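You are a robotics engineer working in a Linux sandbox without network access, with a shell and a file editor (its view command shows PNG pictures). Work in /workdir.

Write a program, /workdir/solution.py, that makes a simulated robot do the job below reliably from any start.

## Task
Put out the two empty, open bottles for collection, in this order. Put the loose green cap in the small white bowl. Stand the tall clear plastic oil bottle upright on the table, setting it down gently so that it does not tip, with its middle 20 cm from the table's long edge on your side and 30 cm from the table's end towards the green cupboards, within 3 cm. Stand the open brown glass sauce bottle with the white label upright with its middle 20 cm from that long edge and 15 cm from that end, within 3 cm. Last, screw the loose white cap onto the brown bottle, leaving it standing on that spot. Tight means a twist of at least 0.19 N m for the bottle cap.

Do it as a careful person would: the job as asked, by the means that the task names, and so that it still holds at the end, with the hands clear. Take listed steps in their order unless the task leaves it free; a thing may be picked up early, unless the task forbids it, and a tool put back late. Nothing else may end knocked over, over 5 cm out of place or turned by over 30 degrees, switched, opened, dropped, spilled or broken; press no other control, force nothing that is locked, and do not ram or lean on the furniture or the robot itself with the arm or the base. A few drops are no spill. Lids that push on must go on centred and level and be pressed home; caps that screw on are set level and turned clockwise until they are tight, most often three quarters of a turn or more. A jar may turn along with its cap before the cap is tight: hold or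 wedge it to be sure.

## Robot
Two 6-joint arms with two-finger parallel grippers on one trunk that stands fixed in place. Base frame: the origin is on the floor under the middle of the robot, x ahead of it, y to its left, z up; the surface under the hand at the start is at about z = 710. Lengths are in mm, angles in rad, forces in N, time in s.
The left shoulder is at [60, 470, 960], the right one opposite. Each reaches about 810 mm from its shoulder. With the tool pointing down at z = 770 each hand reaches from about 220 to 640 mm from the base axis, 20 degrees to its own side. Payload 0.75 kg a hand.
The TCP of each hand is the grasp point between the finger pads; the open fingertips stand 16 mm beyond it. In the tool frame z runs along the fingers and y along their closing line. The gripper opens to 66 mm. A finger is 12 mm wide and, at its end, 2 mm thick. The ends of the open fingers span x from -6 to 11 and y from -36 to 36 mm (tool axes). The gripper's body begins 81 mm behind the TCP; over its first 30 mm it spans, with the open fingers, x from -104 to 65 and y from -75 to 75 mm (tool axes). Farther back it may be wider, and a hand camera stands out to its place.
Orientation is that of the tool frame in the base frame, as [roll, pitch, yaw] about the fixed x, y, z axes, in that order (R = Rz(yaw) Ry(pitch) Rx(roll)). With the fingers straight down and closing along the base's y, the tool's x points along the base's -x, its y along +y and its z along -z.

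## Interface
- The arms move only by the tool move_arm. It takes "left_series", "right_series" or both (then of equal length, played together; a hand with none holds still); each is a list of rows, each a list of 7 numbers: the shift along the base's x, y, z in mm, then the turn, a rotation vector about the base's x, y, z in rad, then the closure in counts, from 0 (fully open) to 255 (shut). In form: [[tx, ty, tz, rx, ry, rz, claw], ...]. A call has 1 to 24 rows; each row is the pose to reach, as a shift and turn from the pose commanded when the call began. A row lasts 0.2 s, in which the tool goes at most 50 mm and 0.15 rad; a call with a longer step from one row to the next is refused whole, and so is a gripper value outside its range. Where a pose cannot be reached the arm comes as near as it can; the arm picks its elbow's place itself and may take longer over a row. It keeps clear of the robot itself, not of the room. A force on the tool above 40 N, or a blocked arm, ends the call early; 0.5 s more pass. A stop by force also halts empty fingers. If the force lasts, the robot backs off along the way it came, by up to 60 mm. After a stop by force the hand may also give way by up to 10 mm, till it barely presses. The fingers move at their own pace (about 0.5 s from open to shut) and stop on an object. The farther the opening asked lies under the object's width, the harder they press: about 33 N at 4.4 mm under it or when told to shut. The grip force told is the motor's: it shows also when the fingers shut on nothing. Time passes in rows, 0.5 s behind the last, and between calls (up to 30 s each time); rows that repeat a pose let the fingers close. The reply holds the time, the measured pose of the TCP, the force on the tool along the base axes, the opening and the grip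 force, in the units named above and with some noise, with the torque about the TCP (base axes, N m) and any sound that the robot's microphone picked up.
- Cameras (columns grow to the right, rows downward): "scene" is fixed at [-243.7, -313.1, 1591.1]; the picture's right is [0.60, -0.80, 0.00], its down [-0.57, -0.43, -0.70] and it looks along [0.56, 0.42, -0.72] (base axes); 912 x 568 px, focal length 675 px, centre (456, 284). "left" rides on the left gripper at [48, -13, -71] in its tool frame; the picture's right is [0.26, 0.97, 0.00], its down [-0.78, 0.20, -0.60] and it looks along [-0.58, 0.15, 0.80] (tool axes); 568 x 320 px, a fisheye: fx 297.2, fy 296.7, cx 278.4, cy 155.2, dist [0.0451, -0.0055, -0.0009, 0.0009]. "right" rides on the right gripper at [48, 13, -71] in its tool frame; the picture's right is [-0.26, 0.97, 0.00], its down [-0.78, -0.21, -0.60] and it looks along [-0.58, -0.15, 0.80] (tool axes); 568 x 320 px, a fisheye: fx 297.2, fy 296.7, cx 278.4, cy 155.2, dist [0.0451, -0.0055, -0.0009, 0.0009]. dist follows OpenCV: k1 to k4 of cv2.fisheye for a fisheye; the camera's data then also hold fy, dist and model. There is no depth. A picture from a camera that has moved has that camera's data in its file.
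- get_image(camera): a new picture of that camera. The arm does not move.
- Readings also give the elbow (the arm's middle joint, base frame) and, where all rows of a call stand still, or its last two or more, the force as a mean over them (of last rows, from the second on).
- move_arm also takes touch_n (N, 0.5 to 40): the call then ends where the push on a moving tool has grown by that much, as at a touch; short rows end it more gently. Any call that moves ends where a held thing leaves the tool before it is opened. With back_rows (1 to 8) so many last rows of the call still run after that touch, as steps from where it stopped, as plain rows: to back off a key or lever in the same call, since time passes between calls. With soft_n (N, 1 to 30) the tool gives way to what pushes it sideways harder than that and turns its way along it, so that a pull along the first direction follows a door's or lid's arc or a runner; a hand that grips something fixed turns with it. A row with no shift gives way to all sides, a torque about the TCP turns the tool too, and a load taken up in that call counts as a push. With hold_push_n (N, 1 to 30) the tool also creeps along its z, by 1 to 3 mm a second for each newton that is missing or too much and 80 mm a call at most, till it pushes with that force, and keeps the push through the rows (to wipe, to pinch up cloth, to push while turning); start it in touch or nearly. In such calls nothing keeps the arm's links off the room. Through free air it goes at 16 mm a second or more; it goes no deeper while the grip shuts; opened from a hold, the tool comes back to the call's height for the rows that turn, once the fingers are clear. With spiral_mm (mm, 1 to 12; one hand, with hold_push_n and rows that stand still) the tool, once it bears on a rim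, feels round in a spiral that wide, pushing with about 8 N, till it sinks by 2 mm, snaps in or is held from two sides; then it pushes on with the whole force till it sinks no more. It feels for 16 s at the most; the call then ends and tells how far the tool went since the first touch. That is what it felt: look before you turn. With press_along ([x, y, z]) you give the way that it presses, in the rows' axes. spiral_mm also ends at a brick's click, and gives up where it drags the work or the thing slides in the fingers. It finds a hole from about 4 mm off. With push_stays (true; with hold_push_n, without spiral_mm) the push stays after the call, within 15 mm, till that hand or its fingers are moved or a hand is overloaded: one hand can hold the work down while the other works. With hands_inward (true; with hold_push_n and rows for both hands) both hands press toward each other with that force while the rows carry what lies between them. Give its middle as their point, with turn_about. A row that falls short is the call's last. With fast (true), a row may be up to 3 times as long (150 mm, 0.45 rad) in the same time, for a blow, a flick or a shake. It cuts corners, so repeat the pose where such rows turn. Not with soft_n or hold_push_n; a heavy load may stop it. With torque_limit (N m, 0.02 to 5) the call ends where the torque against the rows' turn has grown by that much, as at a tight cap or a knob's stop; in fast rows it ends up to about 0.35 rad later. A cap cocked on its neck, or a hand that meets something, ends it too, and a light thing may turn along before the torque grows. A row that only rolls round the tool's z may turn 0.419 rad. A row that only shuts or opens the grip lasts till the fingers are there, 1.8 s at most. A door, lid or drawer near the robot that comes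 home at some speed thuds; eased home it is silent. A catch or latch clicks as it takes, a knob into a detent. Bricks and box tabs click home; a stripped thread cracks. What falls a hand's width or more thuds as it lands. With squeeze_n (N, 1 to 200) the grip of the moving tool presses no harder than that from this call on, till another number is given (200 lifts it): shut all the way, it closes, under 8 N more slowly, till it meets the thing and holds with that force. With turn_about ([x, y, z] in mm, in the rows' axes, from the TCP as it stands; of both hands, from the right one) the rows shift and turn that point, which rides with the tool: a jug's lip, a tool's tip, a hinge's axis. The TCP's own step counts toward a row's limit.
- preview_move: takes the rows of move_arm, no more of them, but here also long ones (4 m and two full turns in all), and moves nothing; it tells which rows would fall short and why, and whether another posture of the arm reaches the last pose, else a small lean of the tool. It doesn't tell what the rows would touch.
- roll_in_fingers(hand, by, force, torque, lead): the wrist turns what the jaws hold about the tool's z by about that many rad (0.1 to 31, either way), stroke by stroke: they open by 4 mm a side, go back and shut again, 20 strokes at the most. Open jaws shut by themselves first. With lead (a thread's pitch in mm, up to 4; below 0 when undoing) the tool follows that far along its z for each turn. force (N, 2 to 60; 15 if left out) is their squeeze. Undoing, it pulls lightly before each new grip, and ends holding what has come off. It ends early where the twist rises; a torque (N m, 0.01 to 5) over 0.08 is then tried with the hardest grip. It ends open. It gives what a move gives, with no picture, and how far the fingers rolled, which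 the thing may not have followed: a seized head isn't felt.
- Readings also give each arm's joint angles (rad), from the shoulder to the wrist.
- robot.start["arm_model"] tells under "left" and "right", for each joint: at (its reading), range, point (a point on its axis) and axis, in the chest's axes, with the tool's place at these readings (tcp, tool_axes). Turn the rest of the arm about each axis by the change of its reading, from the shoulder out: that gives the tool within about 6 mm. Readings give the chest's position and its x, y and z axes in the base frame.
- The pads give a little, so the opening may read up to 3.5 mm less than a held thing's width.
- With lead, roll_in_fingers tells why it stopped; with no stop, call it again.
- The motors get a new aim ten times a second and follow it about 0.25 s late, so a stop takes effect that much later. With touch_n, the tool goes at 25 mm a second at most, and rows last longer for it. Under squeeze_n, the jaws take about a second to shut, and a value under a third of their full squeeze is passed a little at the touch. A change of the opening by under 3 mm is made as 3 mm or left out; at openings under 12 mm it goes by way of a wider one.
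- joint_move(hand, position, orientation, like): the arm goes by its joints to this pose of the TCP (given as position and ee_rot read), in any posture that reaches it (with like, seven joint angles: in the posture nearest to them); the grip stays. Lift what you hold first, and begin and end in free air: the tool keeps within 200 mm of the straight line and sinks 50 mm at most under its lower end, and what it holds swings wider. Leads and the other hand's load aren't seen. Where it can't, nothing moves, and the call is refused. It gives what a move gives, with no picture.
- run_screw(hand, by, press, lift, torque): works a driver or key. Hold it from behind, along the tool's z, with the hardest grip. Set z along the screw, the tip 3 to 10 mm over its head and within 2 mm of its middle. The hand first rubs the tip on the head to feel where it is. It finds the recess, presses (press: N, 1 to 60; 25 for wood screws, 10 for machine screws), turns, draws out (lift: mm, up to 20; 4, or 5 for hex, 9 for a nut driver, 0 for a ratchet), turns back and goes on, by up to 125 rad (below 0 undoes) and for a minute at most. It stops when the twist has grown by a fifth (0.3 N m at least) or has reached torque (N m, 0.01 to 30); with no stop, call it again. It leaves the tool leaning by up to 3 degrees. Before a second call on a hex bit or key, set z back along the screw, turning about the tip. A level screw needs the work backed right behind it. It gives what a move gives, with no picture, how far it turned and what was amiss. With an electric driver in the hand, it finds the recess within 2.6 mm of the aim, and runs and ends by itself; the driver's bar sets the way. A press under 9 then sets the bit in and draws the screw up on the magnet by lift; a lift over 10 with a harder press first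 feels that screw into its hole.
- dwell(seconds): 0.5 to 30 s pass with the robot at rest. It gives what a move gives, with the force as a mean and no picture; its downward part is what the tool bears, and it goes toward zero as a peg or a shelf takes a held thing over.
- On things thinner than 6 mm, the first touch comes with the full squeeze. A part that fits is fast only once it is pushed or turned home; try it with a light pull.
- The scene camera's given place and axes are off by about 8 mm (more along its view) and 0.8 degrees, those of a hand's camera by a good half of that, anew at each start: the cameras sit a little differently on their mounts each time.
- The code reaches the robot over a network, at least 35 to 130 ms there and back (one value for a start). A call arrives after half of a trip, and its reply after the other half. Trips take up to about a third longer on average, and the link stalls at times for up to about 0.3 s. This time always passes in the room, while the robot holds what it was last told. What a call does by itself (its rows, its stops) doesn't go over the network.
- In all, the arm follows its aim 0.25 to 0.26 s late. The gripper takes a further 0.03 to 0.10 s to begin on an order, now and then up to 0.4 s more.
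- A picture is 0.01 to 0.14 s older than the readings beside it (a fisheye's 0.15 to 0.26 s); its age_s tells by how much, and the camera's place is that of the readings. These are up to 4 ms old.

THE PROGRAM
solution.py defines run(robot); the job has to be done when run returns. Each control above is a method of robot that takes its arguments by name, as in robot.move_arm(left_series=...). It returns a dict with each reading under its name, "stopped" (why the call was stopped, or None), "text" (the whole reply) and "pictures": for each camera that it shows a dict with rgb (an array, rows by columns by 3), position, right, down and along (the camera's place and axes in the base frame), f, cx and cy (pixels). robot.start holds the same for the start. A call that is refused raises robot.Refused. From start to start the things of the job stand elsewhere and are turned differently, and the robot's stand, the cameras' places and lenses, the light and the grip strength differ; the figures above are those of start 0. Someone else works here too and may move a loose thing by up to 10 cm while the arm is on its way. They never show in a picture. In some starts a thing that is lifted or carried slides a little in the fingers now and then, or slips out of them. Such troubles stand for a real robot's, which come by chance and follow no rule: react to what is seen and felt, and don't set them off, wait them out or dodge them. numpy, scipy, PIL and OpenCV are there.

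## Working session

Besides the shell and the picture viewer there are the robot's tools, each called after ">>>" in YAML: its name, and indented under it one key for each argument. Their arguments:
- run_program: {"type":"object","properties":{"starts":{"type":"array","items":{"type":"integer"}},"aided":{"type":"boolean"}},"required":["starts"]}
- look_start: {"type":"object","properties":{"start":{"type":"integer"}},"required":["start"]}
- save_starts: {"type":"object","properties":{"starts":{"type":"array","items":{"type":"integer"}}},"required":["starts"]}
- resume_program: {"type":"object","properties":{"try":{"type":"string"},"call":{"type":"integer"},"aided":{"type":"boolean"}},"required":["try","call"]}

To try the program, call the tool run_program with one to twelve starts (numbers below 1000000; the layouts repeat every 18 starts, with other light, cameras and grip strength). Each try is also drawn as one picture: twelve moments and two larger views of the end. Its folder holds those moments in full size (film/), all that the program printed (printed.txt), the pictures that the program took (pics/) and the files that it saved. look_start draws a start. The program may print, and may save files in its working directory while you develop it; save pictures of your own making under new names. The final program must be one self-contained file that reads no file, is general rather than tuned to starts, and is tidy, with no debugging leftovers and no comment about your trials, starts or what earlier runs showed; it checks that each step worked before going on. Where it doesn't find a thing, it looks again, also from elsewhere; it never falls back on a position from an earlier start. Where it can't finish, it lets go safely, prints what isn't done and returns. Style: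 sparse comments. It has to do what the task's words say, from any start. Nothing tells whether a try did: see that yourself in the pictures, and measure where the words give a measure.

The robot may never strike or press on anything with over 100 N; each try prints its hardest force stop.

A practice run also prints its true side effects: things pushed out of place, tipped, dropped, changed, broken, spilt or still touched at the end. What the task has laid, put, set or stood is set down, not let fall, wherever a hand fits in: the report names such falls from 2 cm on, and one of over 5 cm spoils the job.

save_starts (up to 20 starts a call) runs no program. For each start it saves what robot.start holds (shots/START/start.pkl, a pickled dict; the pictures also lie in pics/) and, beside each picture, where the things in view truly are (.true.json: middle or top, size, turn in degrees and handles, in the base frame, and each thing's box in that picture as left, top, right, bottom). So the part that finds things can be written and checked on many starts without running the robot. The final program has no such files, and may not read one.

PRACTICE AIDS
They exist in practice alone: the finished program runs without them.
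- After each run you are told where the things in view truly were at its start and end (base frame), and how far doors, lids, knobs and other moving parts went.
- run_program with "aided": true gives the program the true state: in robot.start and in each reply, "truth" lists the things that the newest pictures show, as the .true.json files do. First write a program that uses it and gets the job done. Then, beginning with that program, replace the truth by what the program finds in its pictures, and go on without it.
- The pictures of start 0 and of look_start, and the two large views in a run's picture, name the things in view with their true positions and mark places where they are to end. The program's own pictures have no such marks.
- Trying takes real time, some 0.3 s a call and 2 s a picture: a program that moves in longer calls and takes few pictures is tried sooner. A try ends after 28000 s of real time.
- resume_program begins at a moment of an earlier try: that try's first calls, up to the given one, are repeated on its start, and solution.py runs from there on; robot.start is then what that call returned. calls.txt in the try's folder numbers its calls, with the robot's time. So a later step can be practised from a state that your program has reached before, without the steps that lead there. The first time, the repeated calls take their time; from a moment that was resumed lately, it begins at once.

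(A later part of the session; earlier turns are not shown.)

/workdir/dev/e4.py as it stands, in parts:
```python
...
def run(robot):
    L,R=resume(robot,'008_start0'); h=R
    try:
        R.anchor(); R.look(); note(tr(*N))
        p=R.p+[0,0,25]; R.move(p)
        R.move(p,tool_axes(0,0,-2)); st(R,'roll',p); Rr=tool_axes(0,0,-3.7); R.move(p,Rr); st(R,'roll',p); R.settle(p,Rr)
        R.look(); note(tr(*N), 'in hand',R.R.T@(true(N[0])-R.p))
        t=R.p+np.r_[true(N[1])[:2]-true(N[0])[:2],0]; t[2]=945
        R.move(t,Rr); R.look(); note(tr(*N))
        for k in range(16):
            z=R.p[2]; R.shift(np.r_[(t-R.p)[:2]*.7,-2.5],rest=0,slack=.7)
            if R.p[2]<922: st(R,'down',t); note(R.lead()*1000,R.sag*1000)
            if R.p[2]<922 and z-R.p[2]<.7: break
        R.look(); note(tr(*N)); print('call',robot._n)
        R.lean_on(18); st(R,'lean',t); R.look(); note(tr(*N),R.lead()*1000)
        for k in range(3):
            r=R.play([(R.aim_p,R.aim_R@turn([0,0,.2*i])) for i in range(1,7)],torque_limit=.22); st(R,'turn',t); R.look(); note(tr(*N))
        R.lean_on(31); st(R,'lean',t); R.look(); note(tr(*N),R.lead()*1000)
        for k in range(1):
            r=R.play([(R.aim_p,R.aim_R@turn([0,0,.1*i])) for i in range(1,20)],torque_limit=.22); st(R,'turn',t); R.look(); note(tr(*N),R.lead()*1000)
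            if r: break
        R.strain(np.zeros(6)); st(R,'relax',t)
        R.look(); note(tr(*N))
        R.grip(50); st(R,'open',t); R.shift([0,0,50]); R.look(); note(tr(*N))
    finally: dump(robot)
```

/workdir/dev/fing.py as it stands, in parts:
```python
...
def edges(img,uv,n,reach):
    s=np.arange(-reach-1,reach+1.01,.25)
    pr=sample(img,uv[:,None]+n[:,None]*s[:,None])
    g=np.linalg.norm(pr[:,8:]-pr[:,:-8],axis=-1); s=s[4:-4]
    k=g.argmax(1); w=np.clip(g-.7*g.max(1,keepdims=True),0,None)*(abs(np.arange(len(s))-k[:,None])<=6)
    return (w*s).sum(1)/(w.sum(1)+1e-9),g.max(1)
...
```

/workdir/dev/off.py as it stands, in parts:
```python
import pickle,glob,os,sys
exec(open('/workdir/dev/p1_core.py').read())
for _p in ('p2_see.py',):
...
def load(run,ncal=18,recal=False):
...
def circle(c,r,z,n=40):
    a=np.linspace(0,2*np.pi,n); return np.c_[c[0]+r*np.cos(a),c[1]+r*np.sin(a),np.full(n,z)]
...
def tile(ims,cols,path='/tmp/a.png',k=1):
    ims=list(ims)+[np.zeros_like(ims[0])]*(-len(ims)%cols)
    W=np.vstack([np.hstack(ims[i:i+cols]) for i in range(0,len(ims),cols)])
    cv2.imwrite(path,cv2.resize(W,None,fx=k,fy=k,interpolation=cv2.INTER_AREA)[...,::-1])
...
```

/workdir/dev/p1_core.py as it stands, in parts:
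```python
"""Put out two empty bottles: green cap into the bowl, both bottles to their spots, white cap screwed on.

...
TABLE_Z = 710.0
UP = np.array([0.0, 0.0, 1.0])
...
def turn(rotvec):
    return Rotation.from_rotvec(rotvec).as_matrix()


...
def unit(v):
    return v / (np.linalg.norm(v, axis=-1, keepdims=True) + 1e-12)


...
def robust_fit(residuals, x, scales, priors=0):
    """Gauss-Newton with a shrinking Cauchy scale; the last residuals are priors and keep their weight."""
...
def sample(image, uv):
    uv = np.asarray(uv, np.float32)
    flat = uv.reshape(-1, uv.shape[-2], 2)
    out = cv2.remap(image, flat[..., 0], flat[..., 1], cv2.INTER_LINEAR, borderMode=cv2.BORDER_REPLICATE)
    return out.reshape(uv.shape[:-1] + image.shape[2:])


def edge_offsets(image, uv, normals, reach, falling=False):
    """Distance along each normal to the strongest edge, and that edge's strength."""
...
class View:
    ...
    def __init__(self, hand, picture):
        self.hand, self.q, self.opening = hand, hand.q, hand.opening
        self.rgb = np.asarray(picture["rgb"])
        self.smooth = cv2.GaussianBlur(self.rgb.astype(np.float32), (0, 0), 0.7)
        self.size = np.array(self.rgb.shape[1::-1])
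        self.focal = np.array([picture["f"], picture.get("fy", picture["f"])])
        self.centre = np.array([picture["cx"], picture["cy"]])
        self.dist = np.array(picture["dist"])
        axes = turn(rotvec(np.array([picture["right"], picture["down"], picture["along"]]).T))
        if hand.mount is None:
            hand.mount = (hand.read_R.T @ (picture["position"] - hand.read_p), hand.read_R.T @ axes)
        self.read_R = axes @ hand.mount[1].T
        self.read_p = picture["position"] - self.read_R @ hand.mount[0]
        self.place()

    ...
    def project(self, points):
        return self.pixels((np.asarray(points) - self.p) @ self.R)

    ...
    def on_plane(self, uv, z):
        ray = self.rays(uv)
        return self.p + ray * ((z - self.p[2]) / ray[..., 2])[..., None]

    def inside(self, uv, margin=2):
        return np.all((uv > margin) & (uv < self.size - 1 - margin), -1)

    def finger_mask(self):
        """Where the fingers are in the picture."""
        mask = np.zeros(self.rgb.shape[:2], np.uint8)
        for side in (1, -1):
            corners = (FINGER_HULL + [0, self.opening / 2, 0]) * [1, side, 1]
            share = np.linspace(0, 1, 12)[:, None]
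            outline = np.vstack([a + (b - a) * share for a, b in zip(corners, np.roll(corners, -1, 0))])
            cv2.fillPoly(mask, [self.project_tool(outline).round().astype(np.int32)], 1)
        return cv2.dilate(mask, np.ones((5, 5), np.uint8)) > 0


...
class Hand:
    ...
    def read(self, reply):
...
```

View /tmp/a.png

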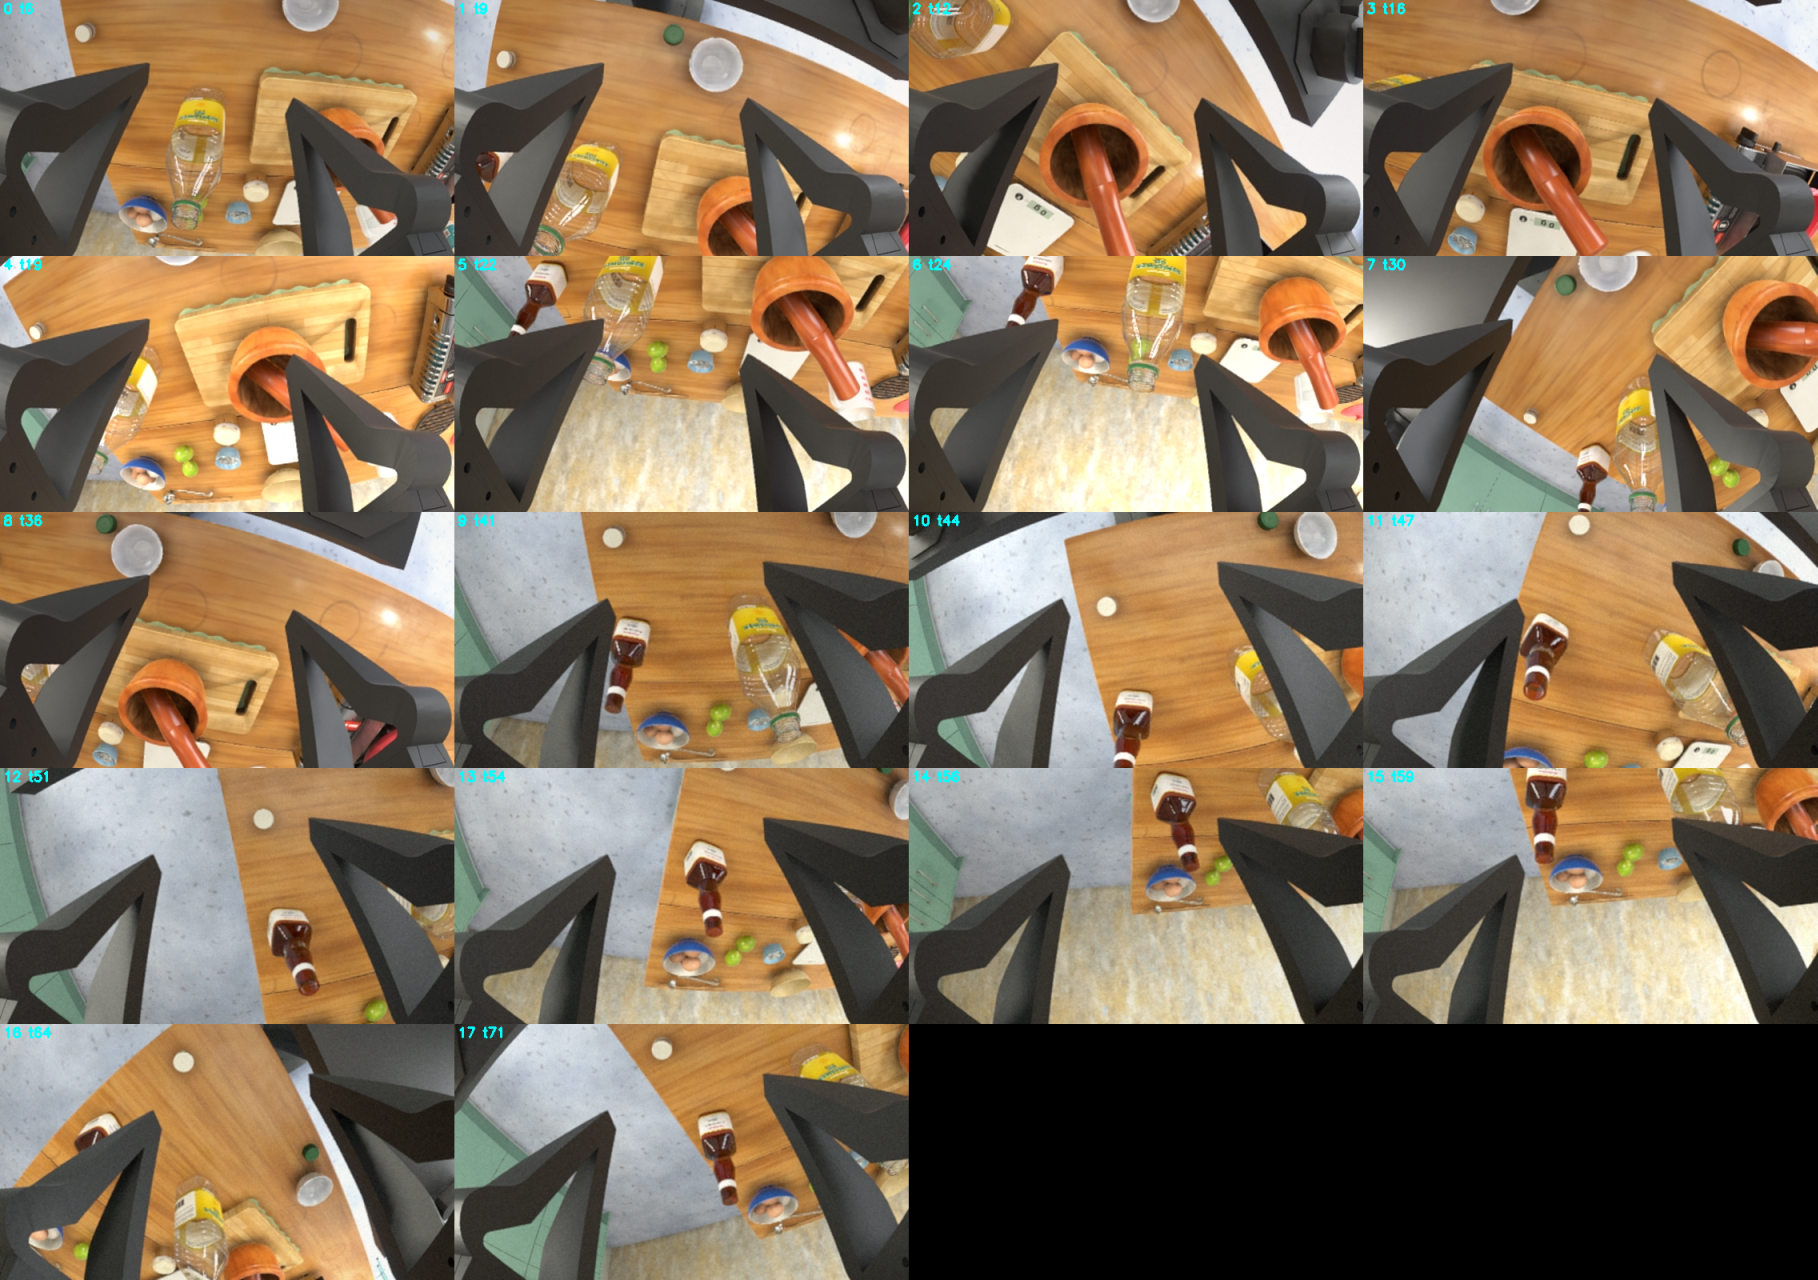

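```bash
cd /workdir/dev; cat > c2.py <<'EOF'
from off import *
np.set_printoptions(precision=2)
def feat(rgb):
    l=np.log(rgb+12.); return np.stack([l[...,0]-l[...,1],l[...,2]-l[...,1],l[...,1]],-1)
S={}
for s in range(19,28):
    H,V,T=load(f'018_start{s}')
    for v in V:
        for n,t in v.truth.items(): T[n]=np.array(t.get('centre',t.get('top')))
    corner=T['bottle cap'][:2]-[140,60]
    for side in H:
        vs=[v for v in V if v.hand.side==side]; D={}
        for v in vs:
            fm=v.finger_mask().astype(np.uint8)
            def get(name,P):
                uv=v.project(np.array(P,float)); ok=v.inside(uv,4)&(sample(fm,uv)==0)
                if ok.all(): D.setdefault(name,[]).append(np.median(feat(sample(v.smooth,uv)),0))
            def front(c,r,h):
                d=unit(v.p[:2]-c[:2]); return [np.r_[c[:2]+r*d,710+h]]
            for k in range(6): get('wood',circle(corner+[60+40*(k%2),150+60*(k//2)],15,710,8))
            get('lid',circle(T['lid'],8,728,8)); get('cap',circle(T['bottle cap'],7,734,8)); get('bowl',circle(T['small bowl'],25,755,8))
            get('band',front(T['fish sauce bottle'],14,166)); get('neck',front(T['fish sauce bottle'],16,140)); get('ring',front(T['sunflower oil bottle'],17,250))
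            get('floor',circle(corner+[200,-50],15,710,8))
            if 'wooden mortar' in T: get('mortar',front(T['wooden mortar'],72,125))
        w=np.median(D['wood'],0); print(s,side,'wood',w,'sd',np.std(D['wood'],0))
        for n in D: S.setdefault(n,[]).extend(np.array(D[n])-w*[1,1,0])
for n in S: print(n,len(S[n]),*[np.percentile(np.array(S[n])[:,k],[3,20,50,80,97]) for k in range(3)])
EOF
python c2.py
```

```text
19 left wood [ 0.31 -0.5   5.03] sd [0.03 0.08 0.12]
19 right wood [ 0.25 -0.37  5.08] sd [0.01 0.02 0.05]
20 left wood [ 0.3  -0.45  5.03] sd [0.03 0.08 0.06]
20 right wood [ 0.25 -0.33  5.03] sd [0.02 0.06 0.04]
21 left wood [ 0.31 -0.48  5.04] sd [0.02 0.04 0.05]
21 right wood [ 0.26 -0.35  5.27] sd [0.03 0.08 0.09]
22 left wood [ 0.35 -0.59  4.77] sd [0.02 0.02 0.06]
22 right wood [ 0.32 -0.51  4.92] sd [0.03 0.07 0.04]
23 left wood [ 0.24 -0.45  5.35] sd [0.05 0.07 0.05]
23 right wood [ 0.27 -0.32  5.1 ] sd [0.01 0.03 0.04]
24 left wood [ 0.32 -0.38  4.7 ] sd [0.03 0.07 0.08]
24 right wood [ 0.26 -0.27  4.97] sd [0.02 0.03 0.05]
25 left wood [ 0.34 -0.52  4.87] sd [0.02 0.03 0.07]
25 right wood [ 0.31 -0.44  4.81] sd [0.02 0.05 0.05]
26 left wood [ 0.26 -0.37  5.07] sd [0.03 0.08 0.07]
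26 right wood [ 0.25 -0.32  5.08] sd [0.02 0.06 0.06]
27 left wood [ 0.35 -0.57  4.94] sd [0.03 0.08 0.06]
27 right wood [ 0.29 -0.41  5.01] sd [0.01 0.03 0.06]
cap 84 [-0.3  -0.27 -0.24 -0.23 -0.22] [0.23 0.25 0.31 0.4  0.45] [5.19 5.33 5.41 5.5  5.59]
ring 52 [-0.41 -0.31 -0.22 -0.14 -0.02] [0.02 0.14 0.24 0.31 0.41] [4.7  4.85 4.97 5.12 5.28]
floor 80 [-0.36 -0.34 -0.31 -0.29 -0.27] [0.39 0.4  0.43 0.54 0.58] [4.99 5.06 5.15 5.27 5.43]
wood 402 [-0.05 -0.02  0.    0.02  0.06] [-0.12 -0.05  0.    0.05  0.13] [4.7  4.85 4.99 5.11 5.36]
lid 71 [-0.73 -0.68 -0.62 -0.56 -0.51] [-0.08 -0.02  0.09  0.19  0.26] [4.56 4.67 4.78 4.9  5.23]
bowl 56 [-0.34 -0.32 -0.3  -0.26 -0.24] [0.35 0.36 0.49 0.54 0.58] [5.04 5.16 5.26 5.38 5.59]
mortar 89 [-0.08  0.15  0.22  0.28  0.32] [-0.31 -0.21 -0.14 -0.07  0.01] [4.54 4.66 4.85 5.03 5.43]
band 74 [-0.29 -0.19 -0.01  0.38  0.63] [-0.28  0.08  0.26  0.39  0.43] [3.73 3.98 4.49 5.22 5.46]
neck 88 [0.23 0.32 0.47 0.58 0.75] [-0.43 -0.29 -0.03  0.23  0.43] [3.46 3.69 3.8  3.96 4.16]
```

```bash
cd /workdir/dev; cat > c3.py <<'EOF'
from off import *
H,V,T=load('008_start0',16); ims=[]
def side(v,c,h0,h1,k,r=0):
    d=unit(v.p[:2]-c[:2]); n=np.array([-d[1],d[0]])
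    w=int(250/k); u,h=np.meshgrid(np.arange(-125,125)/k,np.linspace(h1,h0,int((h1-h0)*k)))
    dep=np.sqrt(np.clip(r*r-u*u,0,None))
    P=np.concatenate([c[:2]+u[...,None]*n+dep[...,None]*d,710+h[...,None]],-1)
    im=sample(v.rgb,v.project(P)).copy()
    for hh in range(h0,h1+1,10):
        y=int((h1-hh)*k); cv2.line(im,(0,y),(12,y),(0,255,255)); cv2.putText(im,str(hh),(12,y+4),0,.35,(0,255,255)) if hh%20==0 or k>3 else None
    for uu in range(-40,41,5): cv2.line(im,(int(125+uu*k),0),(int(125+uu*k),10 if uu%10==0 else 5),(255,0,255))
    cv2.line(im,(125,0),(125,len(im)),(255,0,255))
    return im
S,O=T['fish sauce bottle'],T['sunflower oil bottle']
tile([side(V[38],S,60,210,2.8),side(V[39],S,140,210,6,14),side(V[40],S,140,210,6,14),side(V[41],S,140,210,6,14),side(V[28],O,210,280,6,17),side(V[29],O,210,280,6,17),side(V[30],O,210,280,6,17),
 side(V[27],O,130,280,2.8),side(V[5],O,0,280,1.5),side(V[13],S,0,210,2),side(V[49],T['bottle cap'],-20,50,6,16),side(V[17],T['lid'],-20,50,6,18.5)],6)
EOF
python c3.py
```

```text
(no output)
```

View /tmp/a.png

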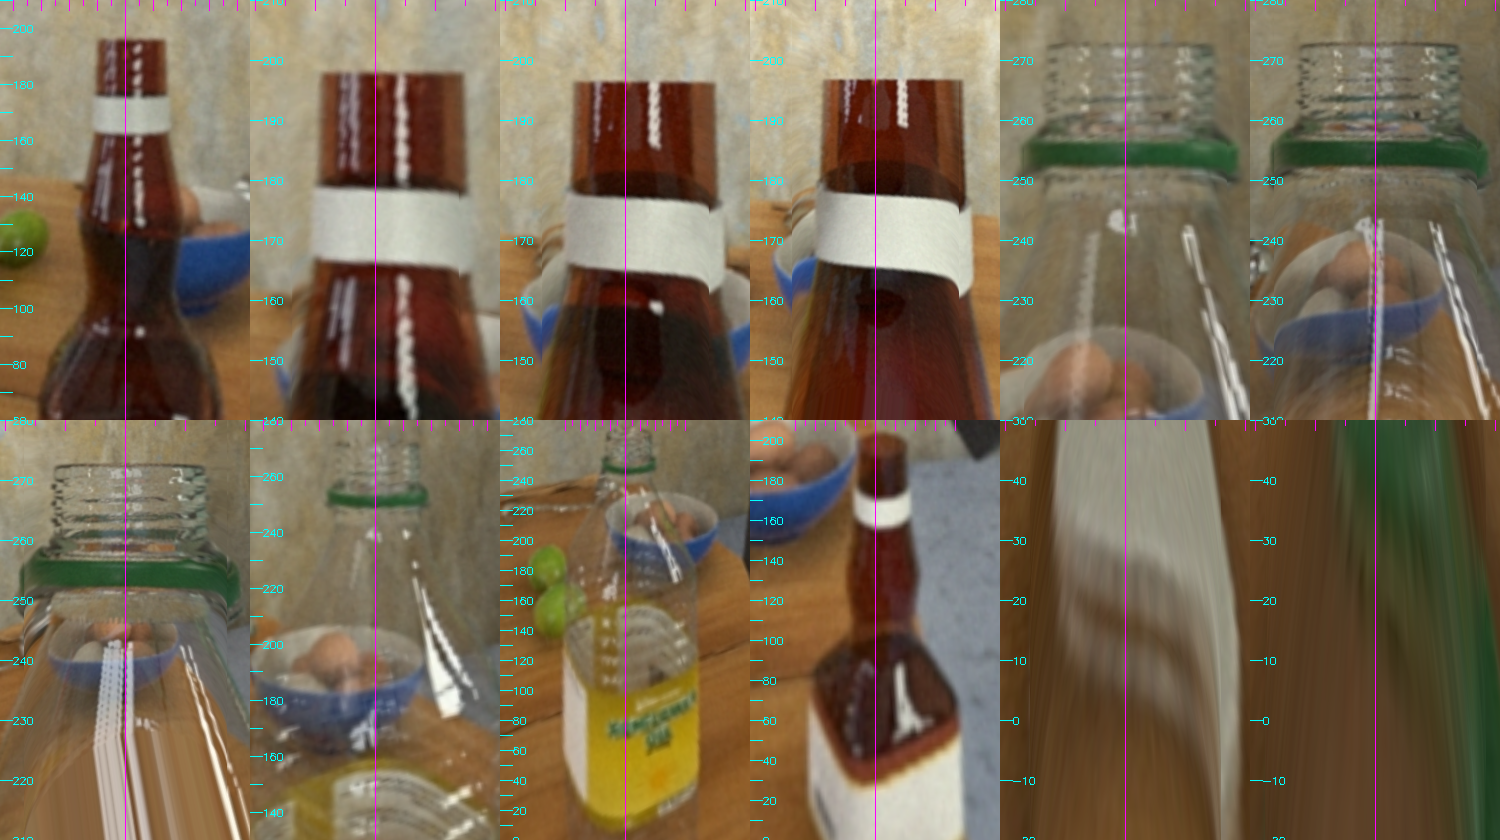

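```bash
cd /workdir/dev; cat > p2_see.py <<'EOF'


# ---------------------------------------------------------------- finding things

def ramp(value, low, high):
    return np.clip((value - low) / (high - low), 0, 1)


def learn_wood(views):
    """The table's colour in one camera; all other colours are told relative to it."""
    patch = np.array(list(itertools.product(range(320, 520, 10), range(-180, 300, 10), [TABLE_Z])))
    colours = []
    for view in views:
        uv = view.project(patch)
        colours.append(sample(view.chroma, uv)[view.shows(uv)])
    views[0].hand.wood = np.median(np.vstack(colours), 0)


def colour_maps(view):
    """How much each pixel looks like each colour: 0 to 1 for searching, and unbounded for placing edges."""
    red, yellow = np.moveaxis(view.chroma / view.hand.wood, -1, 0).astype(np.float32)
    wood = ramp(red, 0.35, 0.65) * ramp(red, 1.9, 1.5) * ramp(yellow, 0.25, 0.5) * ramp(yellow, 2.2, 1.8)
    light = np.log(view.smooth[..., 1] + 12)
    light -= np.median(light[wood > 0.5]) if (wood > 0.5).sum() > 2000 else np.median(light)
    red_light = np.exp(light) * np.exp(view.chroma[..., 0])
    return {
        "wood": wood * ramp(light, -1.1, -0.7),
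        "white": ramp(red, 0.65, 0.4) * ramp(red, -0.7, -0.4) * ramp(yellow, 0.85, 0.55) * ramp(light, -0.75, -0.4),
        "green": ramp(red, -0.1, -0.6) * ramp(yellow, 0.1, 0.35) * ramp(yellow, 2.0, 1.5),
        "yellow": ramp(red, 0.95, 0.7) * ramp(red, -0.3, 0) * ramp(yellow, 1.3, 1.8),
        "brown": ramp(light, -0.35, -0.75) * ramp(red, 0.3, 0.9),
        "greener": (np.exp(light) - red_light) * 1.5,
        "paler": -0.5 * (red + yellow),
        "warmer": 0.5 * (red + yellow),
        "lighter": np.exp(light),
        "darker": -np.exp(light),
    }


def around(radius, height, first=0, last=330, count=12):
    """Points on a circle as (towards the camera, sideways, up); the angles are in degrees."""
    angle = np.radians(np.linspace(first, last, count))
    return np.c_[radius * np.cos(angle), radius * np.sin(angle), np.full(count, height)]


def beside(radius, *heights):
    return np.array([[0, side * radius, height] for height in heights for side in (1, -1)])


class Shape:
    """A round thing: its size, where which colours show (or, with a minus, don't), and its edges.

    An edge is (image, radius, height, kind): "top" is the far rim of a top face, "under" and "over" are the lower and
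    upper border of a band on the near side, and "side" is the outline up to a second height.
    """

    def __init__(self, name, radius, height, colours, edges):
        self.name, self.radius, self.height, self.colours, self.edges = name, radius, height, colours, edges

    def likeness(self, view, places, z=TABLE_Z):
        """How well the picture fits the thing standing at each place, and whether it would be in view there."""
        ahead = unit(view.p[:2] - places)
        frames = np.zeros((len(places), 3, 3))
        frames[:, 0, :2], frames[:, 1, :2], frames[:, 2, 2] = ahead, ahead[:, ::-1] * [-1, 1], 1
        feet = np.c_[places, np.full(len(places), z)]
        fit, seen = np.ones(len(places)), np.ones(len(places), bool)
        for colour, points in self.colours:
            uv = view.project(feet[:, None] + points @ frames)
            shown, value = view.shows(uv), sample(view.colour(colour.strip("-")), uv)
            share = (value * shown).sum(1) / (shown.sum(1) + 1e-6)
            fit *= 1 - share if colour.startswith("-") else share
            seen &= shown.mean(1) > 0.45
        return fit * seen, seen

    def outline(self, eye, foot, axis):
        """Edge points that can be seen from the eye, each with its edge's direction, its way out and its image."""
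        front = unit(eye - foot - axis * ((eye - foot) @ axis))
        across, distance = np.cross(axis, front), (eye - foot) @ front
        for image, radius, height, kind in self.edges:
            limit = np.arccos(min(1, radius / distance))
            if kind == "top":
                angle = np.linspace(limit + 0.1, 2 * np.pi - limit - 0.1, 36)
            elif kind in ("under", "over"):
                angle = np.linspace(-0.85 * limit, 0.85 * limit, 14)
            else:
                angle, height = np.repeat([limit, -limit], 7), np.tile(np.linspace(height, kind, 7), 2)[:, None]
            radial = np.cos(angle)[:, None] * front + np.sin(angle)[:, None] * across
            upward = np.tile(axis, (len(angle), 1))
            along = np.cross(axis, radial) if isinstance(kind, str) else upward
            if kind == "top" or limit > 0.3:
                yield foot + radius * radial + height * axis, along, {"under": -upward, "over": upward}.get(kind, radial), image


GREEN_CAP = Shape("green cap", 18.5, 18,
                  [("green", np.vstack([around(13, 18), around(5, 18)])),
                   ("-green", np.vstack([around(26, 18, 90, 270, 7), around(26, 0, -70, 70, 5)]))],
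                  [("greener", 18.2, 17, "top"), ("greener", 18.5, 1, "under")])
WHITE_CAP = Shape("white cap", 16, 24,
                  [("white", np.vstack([around(11.5, 24), around(4, 24)])),
                   ("-white", np.vstack([around(23, 24, 90, 270, 7), around(23, 0, -70, 70, 5)]))],
                  [("paler", 16, 23.5, "top"), ("paler", 16, 0, "under")])
BOWL = Shape("white bowl", 45, 45,
             [("white", np.vstack([around(39, 45), around(28, 45)])), ("-white", around(54, 45, 70, 290))],
             [("paler", 45, 45, "top")])
OIL = Shape("oil bottle", 50, 273,
            [("yellow", np.vstack([around(36, h, -60, 60, 5) for h in (30, 60, 90)])),
             ("-yellow", beside(56, 30, 60, 90))],
            [("greener", 18, 257, "over"), ("greener", 18, 252, "under"), ("greener", 18, 253, 256)])
OIL_RING = Shape("oil bottle", 50, 273,
                 [("green", around(18, 254.5, -65, 65)), ("-green", np.vstack([beside(25, 253, 256), around(18, 245, -40, 40, 4)]))],
                 OIL.edges)
SAUCE = Shape("sauce bottle", 45, 200,
              [("white", np.vstack([around(13.5, h, -50, 50, 5) for h in (171, 176)])),
               ("brown", np.vstack([around(16, h, -55, 55, 5) for h in (125, 140, 155)])),
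               ("-brown", beside(26, 135, 150, 165))],
              [("lighter", 13.5, 180, "over"), ("lighter", 13.5, 167, "under"), ("darker", 12, 184, 197),
               ("darker", 15, 152, 160)])


def best_place(shape, views, low, high, step, z=TABLE_Z):
    """The place between two corners where most pictures show the thing, and the pictures that do."""
    places = np.array(list(itertools.product(*[np.arange(a, b + 0.1, step) for a, b in zip(low, high)])))
    fits, seen = map(np.array, zip(*[shape.likeness(view, places, z) for view in views]))
    votes = (fits - 0.2 * seen).sum(0)
    best = votes.argmax()
    return places[best], votes[best], [view for view, fit in zip(views, fits[:, best]) if fit > 0.3]


def fit_edges(shape, views, foot, spread=(20, 20, 3), axis=UP, tips=(), reach=5.0):
    """Slide the thing, and tip it about the given axes, until its edges lie on the pictures'.

    Returns its foot, its axis and the share of the edge points that agree.
    """
    spread = np.r_[spread, [0.3] * len(tips)]
    tips = np.reshape(tips, (-1, 3))
    x = np.zeros(len(spread))
    for within in (reach, reach / 2, 1.5, 1.0):
        now_foot, now_turn = foot + x[:3], turn(x[3:] @ tips)
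        marks, expected = [], 0
        for view in views:
            for points, along, outward, image in shape.outline(view.p, now_foot, now_turn @ axis):
                uv = view.project(points)
                normals = unit(view.project(points + 0.1 * along) - uv)[:, ::-1] * [1, -1]
                normals *= np.sign(((view.project(points + 0.1 * outward) - uv) * normals).sum(1))[:, None]
                pixels = max(2.0, within * view.focal[0] / np.linalg.norm(points[0] - view.p))
                offsets, strength = edge_offsets(view.colour(image), uv, normals, pixels, falling=True)
                shown = view.shows(uv) & view.shows(uv + 3 * normals)
                keep = shown & (strength > 0.06)
                expected += shown.sum()
                marks.append((view, (points[keep] - now_foot) @ now_turn, (uv + normals * offsets[:, None])[keep], normals[keep]))

        def misfit(x):
            tipped = turn(x[3:] @ tips)
            return np.concatenate([((view.project(foot + x[:3] + points @ tipped.T) - uv) * normals).sum(1)
                                   for view, points, uv, normals in marks] + [2 * x / spread])

        x = robust_fit(misfit, x, (2 * within, within, 1.0), priors=len(x))
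    return foot + x[:3], turn(x[3:] @ tips) @ axis, (abs(misfit(x)[:-len(x)]) < 1.5).sum() / max(expected, 12)


def find_corner(views):
    """The table's corner on the right of the robot, and the directions along its end and its long edge."""
    def contrast(view, points, inward):
        inner, outer = view.project(points + 8 * inward), view.project(points - 8 * inward)
        shown = view.shows(inner) & view.shows(outer)
        return (sample(view.colour("wood"), inner) - sample(view.colour("wood"), outer)) * shown, shown

    def search(positions, span, inward, along):
        points = positions[:, None, None] * inward + span[:, None] * along + TABLE_Z * UP
        steps, shown = np.sum([contrast(view, points, inward) for view in views], 0).sum(-1)
        return positions[(steps / (shown + 30)).argmax()]

    def directions(angle):
        return turn([0, 0, angle]).T[:2]

    ahead, left = directions(0)
    x = np.array([search(np.arange(60.0, 420, 3), np.arange(-150.0, 400, 10), ahead, left),
                  search(np.arange(-520.0, -60, 3), np.arange(320.0, 700, 10), left, ahead), 0])
    for reach in (10, 5, 3):
        marks = []
        for view, (k, length) in itertools.product(views, ((0, 650), (1, 450))):
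            inward, along = directions(x[2])[[k, 1 - k]]
            points = np.r_[x[:2], TABLE_Z] + np.arange(10.0, length, 10)[:, None] * along
            uv = view.project(points)
            normals = unit(view.project(points + along) - uv)[:, ::-1] * [1, -1]
            normals *= np.sign(((view.project(points - inward) - uv) * normals).sum(1))[:, None]
            offsets, strength = edge_offsets(view.colour("warmer"), uv, normals, reach, falling=True)
            keep = (contrast(view, points, inward)[0] > 0.3) & (strength > 0.15) & ((view.p - points[0]) @ inward > 0)
            marks += [(*spot[:2], k) for spot in view.on_plane(uv + normals * offsets[:, None], TABLE_Z)[keep]]
        marks = np.reshape(marks, (-1, 3))
        edge = marks[:, 2].astype(int)
        if np.bincount(edge, minlength=2).min() < 15:
            return None
        x = robust_fit(lambda x: ((marks[:, :2] - x[:2]) * directions(x[2])[edge, :2]).sum(1), x, (reach, 3, 2))
    return x[:2], directions(x[2])[:, :2]
EOF
python - <<'EOF'
s=open('/workdir/dev/p1_core.py').read()
s=s.replace("""        self.size = np.array(self.rgb.shape[1::-1])
""","""        logs = np.log(self.smooth + 12)
        self.chroma = logs[..., ::2] - logs[..., 1:2]
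        self.size = np.array(self.rgb.shape[1::-1])
        self.maps = self.clear = None
""")
s=s.replace("""    def finger_mask(self):
""","""    def shows(self, uv):
        if self.clear is None:
            self.clear = (~self.finger_mask()).astype(np.uint8)
        return self.inside(uv) & (sample(self.clear, uv) > 0)

    def colour(self, name):
        self.maps = self.maps or colour_maps(self)
        return self.maps[name]

    def finger_mask(self):
""")
s=s.replace("""    flat = uv.reshape(-1, uv.shape[-2], 2)
    out = cv2.remap(image, flat[..., 0], flat[..., 1], cv2.INTER_LINEAR, borderMode=cv2.BORDER_REPLICATE)
    return out.reshape(uv.shape[:-1] + image.shape[2:])
""","""    flat = uv.reshape(-1, uv.shape[-2], 2)
    out = [cv2.remap(image, part[..., 0], part[..., 1], cv2.INTER_LINEAR, borderMode=cv2.BORDER_REPLICATE)
           for part in np.array_split(flat, 1 + len(flat) // 30000)]
    return np.concatenate(out).reshape(uv.shape[:-1] + image.shape[2:])
""")
open('/workdir/dev/p1_core.py','w').write(s)
EOF
cat > c4.py <<'EOF'
from off import *
import time
NM={'lid':GREEN_CAP,'bottle cap':WHITE_CAP,'small bowl':BOWL,'sunflower oil bottle':OIL,'fish sauce bottle':SAUCE}
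for s in sys.argv[1:]:
    H,V,T=load(f'018_start{s}')
    for v in V:
        for n,t in v.truth.items(): T[n]=np.array(t.get('centre',t.get('top')))
    for h in H.values(): learn_wood([v for v in V if v.hand is h])
    t0=time.process_time(); c,D=find_corner(V); print(s,'corner',c-(T['bottle cap'][:2]-[140,60]),'yaw %.2f'%np.degrees(D[0,1]),'t%.1f'%(time.process_time()-t0),end=' | ')
    for n,sh in NM.items():
        t0=time.process_time(); p,votes,vs=best_place(sh,V,c,(740,520),6); t1=time.process_time()
        f,_,ag=fit_edges(sh,vs,np.r_[p,710])
        print(n[:4],(p-T[n][:2]).round(),'v%.1f n%d'%(votes,len(vs)),(f-np.r_[T[n][:2],710]),'%.2f'%ag,end=' | ')
    print('t%.1f %.1f'%(t1-t0,time.process_time()-t1))
EOF
(python c4.py 19 20 21 22 23 > /tmp/c1.txt 2>&1 &  python c4.py 24 25 26 27 > /tmp/c2.txt 2>&1; wait); cat /tmp/c1.txt /tmp/c2.txt
```

```text
19 corner [-0.2  0.5] yaw -0.78 t0.2 | lid [ 4. -4.] v4.6 n6 [ 1.3 -3.7 -2.4] 0.99 | bott [-2. -6.] v8.0 n10 [-1.7 -5.1  2.3] 1.00 | smal [ 4. -5.] v5.6 n7 [ 2.7 -4.4 -0.4] 1.00 | sunf [12. -8.] v2.6 n8 [ 3.3 -6.7 -1.7] 0.91 | fish [ 2. -9.] v6.3 n11 [-0.5 -6.9 -1.2] 0.95 | t0.6 0.1
20 corner [1.8 1.8] yaw -0.38 t0.2 | lid [ 4. -2.] v7.5 n11 [ 1.1 -0.3 -5.3] 1.00 | bott [-0.  2.] v8.6 n11 [ 1.1 -0.6 -2.1] 0.86 | smal [-4. -2.] v6.9 n9 [ 2.1  0.4 -1.6] 1.00 | sunf [-0. -0.] v3.4 n10 [ 0.6 -1.8 -2.3] 0.93 | fish [ 2. -0.] v6.7 n10 [ 1.7 -1.5 -2. ] 0.94 | t0.5 0.1
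21 corner [5.6 3.5] yaw 0.29 t0.2 | lid [ 3. -1.] v8.6 n11 [ 1.4  0.2 -2.5] 1.00 | bott [4. 3.] v7.2 n9 [3.7 0.6 0.8] 1.00 | smal [-1. -3.] v7.8 n10 [ 1.   0.9 -0.5] 1.00 | sunf [-1.  7.] v4.0 n13 [ 3.2  1.4 -0.7] 0.92 | fish [4. 1.] v7.5 n10 [ 4.4  1.6 -1.3] 0.99 | t0.5 0.1
22 corner [0.8 5. ] yaw 0.10 t0.2 | lid [-2.  1.] v8.3 n11 [-1.3  2.1 -3.1] 1.00 | bott [-1.  5.] v7.0 n9 [ 0.3  0.7 -0.7] 0.99 | smal [1. 4.] v5.4 n9 [-1.6  2.5 -0.2] 0.92 | sunf [-0.  9.] v4.0 n13 [-0.5  2.1  0.1] 0.94 | fish [-1. -1.] v3.1 n5 [-0.4  2.  -0.2] 1.00 | t0.5 0.0
23 corner [-2.4  2.7] yaw -0.53 t0.2 | lid [-0. -1.] v8.3 n11 [-1.7 -2.8 -2.5] 1.00 | bott [-4.  3.] v8.7 n11 [-3.1 -1.6  2.1] 1.00 | smal [-1. -5.] v7.1 n9 [-0.6 -3.2  0.6] 0.94 | sunf [-4. -5.] v2.8 n11 [-4.8 -3.8  1.2] 0.91 | fish [-2. -4.] v4.9 n7 [-4.1 -2.4  1.8] 1.00 | t0.6 0.1
24 corner [-3.3 -1.3] yaw -0.91 t0.2 | lid [ 2. -5.] v5.3 n7 [-0.7 -5.3 -2.5] 1.00 | bott [-5. -7.] v8.8 n11 [-4.2 -6.6  2.8] 1.00 | smal [ 3. -5.] v7.1 n9 [ 0.2 -6.3  0.3] 1.00 | sunf [ -2. -15.] v3.7 n10 [-1.  -7.3  0.3] 0.93 | fish [-2. -7.] v4.8 n7 [-5.  -9.2  1. ] 0.99 | t0.6 0.1
25 corner [-4.9  1.7] yaw -0.13 t0.2 | lid [-8. -2.] v8.3 n12 [-7.4 -2.8 -5.6] 1.00 | bott [-7.  2.] v7.9 n10 [-7.5 -2.3  0.1] 0.99 | smal [-9. -7.] v7.1 n9 [-8.2 -1.6 -2.8] 0.88 | sunf [-12.   6.] v3.9 n12 [-4.5 -1.2 -4.9] 0.92 | fish [-10.  -0.] v4.3 n7 [-6.8 -2.2 -3.8] 0.97 | t0.6 0.1
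26 corner [-0.1  1.4] yaw -1.25 t0.2 | lid [ 2. -9.] v7.1 n10 [ 5.1 -4.7 -2.2] 1.00 | bott [-2. -5.] v8.0 n10 [ 0.1 -5.2  2.3] 0.98 | smal [10. -7.] v4.7 n6 [ 9.6 -6.2  1.2] 1.00 | sunf [  4. -13.] v3.1 n10 [ 4.4 -9.7  0.2] 0.93 | fish [ 5. -9.] v4.9 n8 [ 1.8 -8.9 -0.5] 0.98 | t0.5 0.1
27 corner [2.  3.6] yaw -0.57 t0.2 | lid [ 6. -6.] v3.7 n6 [ 2.8 -0.9 -3.1] 1.00 | bott [-0. -2.] v8.0 n10 [ 0.8 -1.3  1.4] 0.99 | smal [5. 6.] v4.9 n7 [ 4.6 -1.6 -0.3] 1.00 | sunf [ 2. -4.] v2.0 n7 [ 1.3 -2.2  0.2] 0.95 | fish [-0. -5.] v4.7 n9 [ 1.3 -2.1 -0.7] 0.98 | t0.5 0.1
```

```bash
cd /workdir/dev; cat > c5.py <<'EOF'
from off import *
H,V,T=load('008_start0',16)
for h in H.values(): learn_wood([v for v in V[:16] if v.hand is h])
ims=[]
for n,sh,idx in (('lid',GREEN_CAP,[16,17,18,20,25]),('small bowl',BOWL,[21,22,25]),('sunflower oil bottle',OIL_RING,[26,27,28,29,30,33,36]),('fish sauce bottle',SAUCE,[38,39,40,42,44,47,53,55]),('bottle cap',WHITE_CAP,[48,49,50,51,53])):
    for i in idx:
        v=V[i]; t=np.array(v.truth[n]['centre']) if n in v.truth else T[n]; foot=t-[0,0,{'lid':9,'small bowl':22,'sunflower oil bottle':136,'fish sauce bottle':100,'bottle cap':12}[n]]
        p,votes,vs=best_place(sh,[v],t[:2]-41,t[:2]+41,3,foot[2])
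        f,ax,ag=fit_edges(sh,[v],np.r_[p,foot[2]],spread=(20,20,6))
        print(n[:6],i,p-t[:2],'v%.2f'%votes,f-foot,'%.2f'%ag)
        im=v.rgb.copy()
        for P,*_ in sh.outline(v.p,f,ax):
            for u in v.project(P): cv2.circle(im,(int(u[0]*16),int(u[1]*16)),14,(255,0,255),-1,cv2.LINE_AA,4)
        c=v.project(f+UP*sh.edges[0][2]).astype(int); c=np.clip(c,100,[468,220]); im=im[c[1]-100:c[1]+100,c[0]-100:c[0]+100].copy(); cv2.putText(im,str(i),(4,16),0,.5,(0,255,255),2); ims.append(im)
tile(ims,7,k=1.2)
EOF
python c5.py
```

```text
lid 16 [-2. -2.] v0.80 [ 2.  -2.1 -9.3] 1.00
lid 17 [-2. -2.] v0.80 [ 2.6 -1.9 -7.6] 0.90
lid 18 [-2. -5.] v0.80 [ 2.3 -2.3 -4.3] 0.88
lid 20 [-2. -2.] v0.80 [ 1.4 -1.4 -3.3] 0.94
lid 25 [-2. -2.] v0.80 [  3.   -1.4 -11.6] 0.92
small  21 [ 1. -2.] v0.44 [ 0.3 -1.4 -1.4] 0.65
small  22 [ 4. -2.] v0.80 [ 0.7 -1.6 -1.9] 0.85
small  25 [ 1. -5.] v0.80 [-0.  -1.1 -1.8] 0.94
sunflo 26 [ 1. -2.] v0.77 [-2.4  0.6  0.8] 0.95
sunflo 27 [ 1. -2.] v0.79 [ 1.7 -2.4 -1. ] 1.00
sunflo 28 [ 4. -5.] v0.80 [ 2.4 -3.1 -0.3] 0.93
sunflo 29 [ 1. -2.] v0.80 [ 1.4 -2.   0.1] 0.71
sunflo 30 [ 1. -2.] v0.78 [ 0.8 -1.4  0. ] 0.71
sunflo 33 [4. 1.] v0.80 [ 7.5 -5.5 -3.6] 1.00
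sunflo 36 [-2. -2.] v0.78 [ 0.4 -3.  -1. ] 0.95
fish s 38 [-32. -11.] v0.50 [-1.  -2.6 -2.9] 1.00
fish s 39 [-2. -2.] v0.60 [ 1.3 -2.1 -1.4] 0.98
fish s 40 [-11.  -8.] v0.60 [ 3.1 -1.9 -3.6] 0.70
fish s 42 [10.  1.] v0.35 [ 3.  -0.2 -3.4] 0.69
fish s 44 [10. -2.] v0.30 [ 0.9 -3.4 -3.7] 0.72
fish s 47 [10.  1.] v0.68 [ 4.  -2.2 -2.4] 0.98
fish s 53 [ 1. -2.] v0.36 [-0.8 -0.7  3.2] 0.82
fish s 55 [ 1. -2.] v0.43 [-1.1 -1.   2.4] 0.59
bottle 48 [-5. -2.] v0.80 [-1.9 -1.8  5.3] 1.00
bottle 49 [-5. -2.] v0.80 [-0.6 -1.5  2.4] 1.00
bottle 50 [-5. -2.] v0.80 [ 0.2 -1.4 -0. ] 1.00
bottle 51 [-2.  1.] v0.80 [ 0.2 -1.6 -0.3] 1.00
bottle 53 [-2.  1.] v0.80 [ 0.1 -1.4 -0.3] 1.00
```

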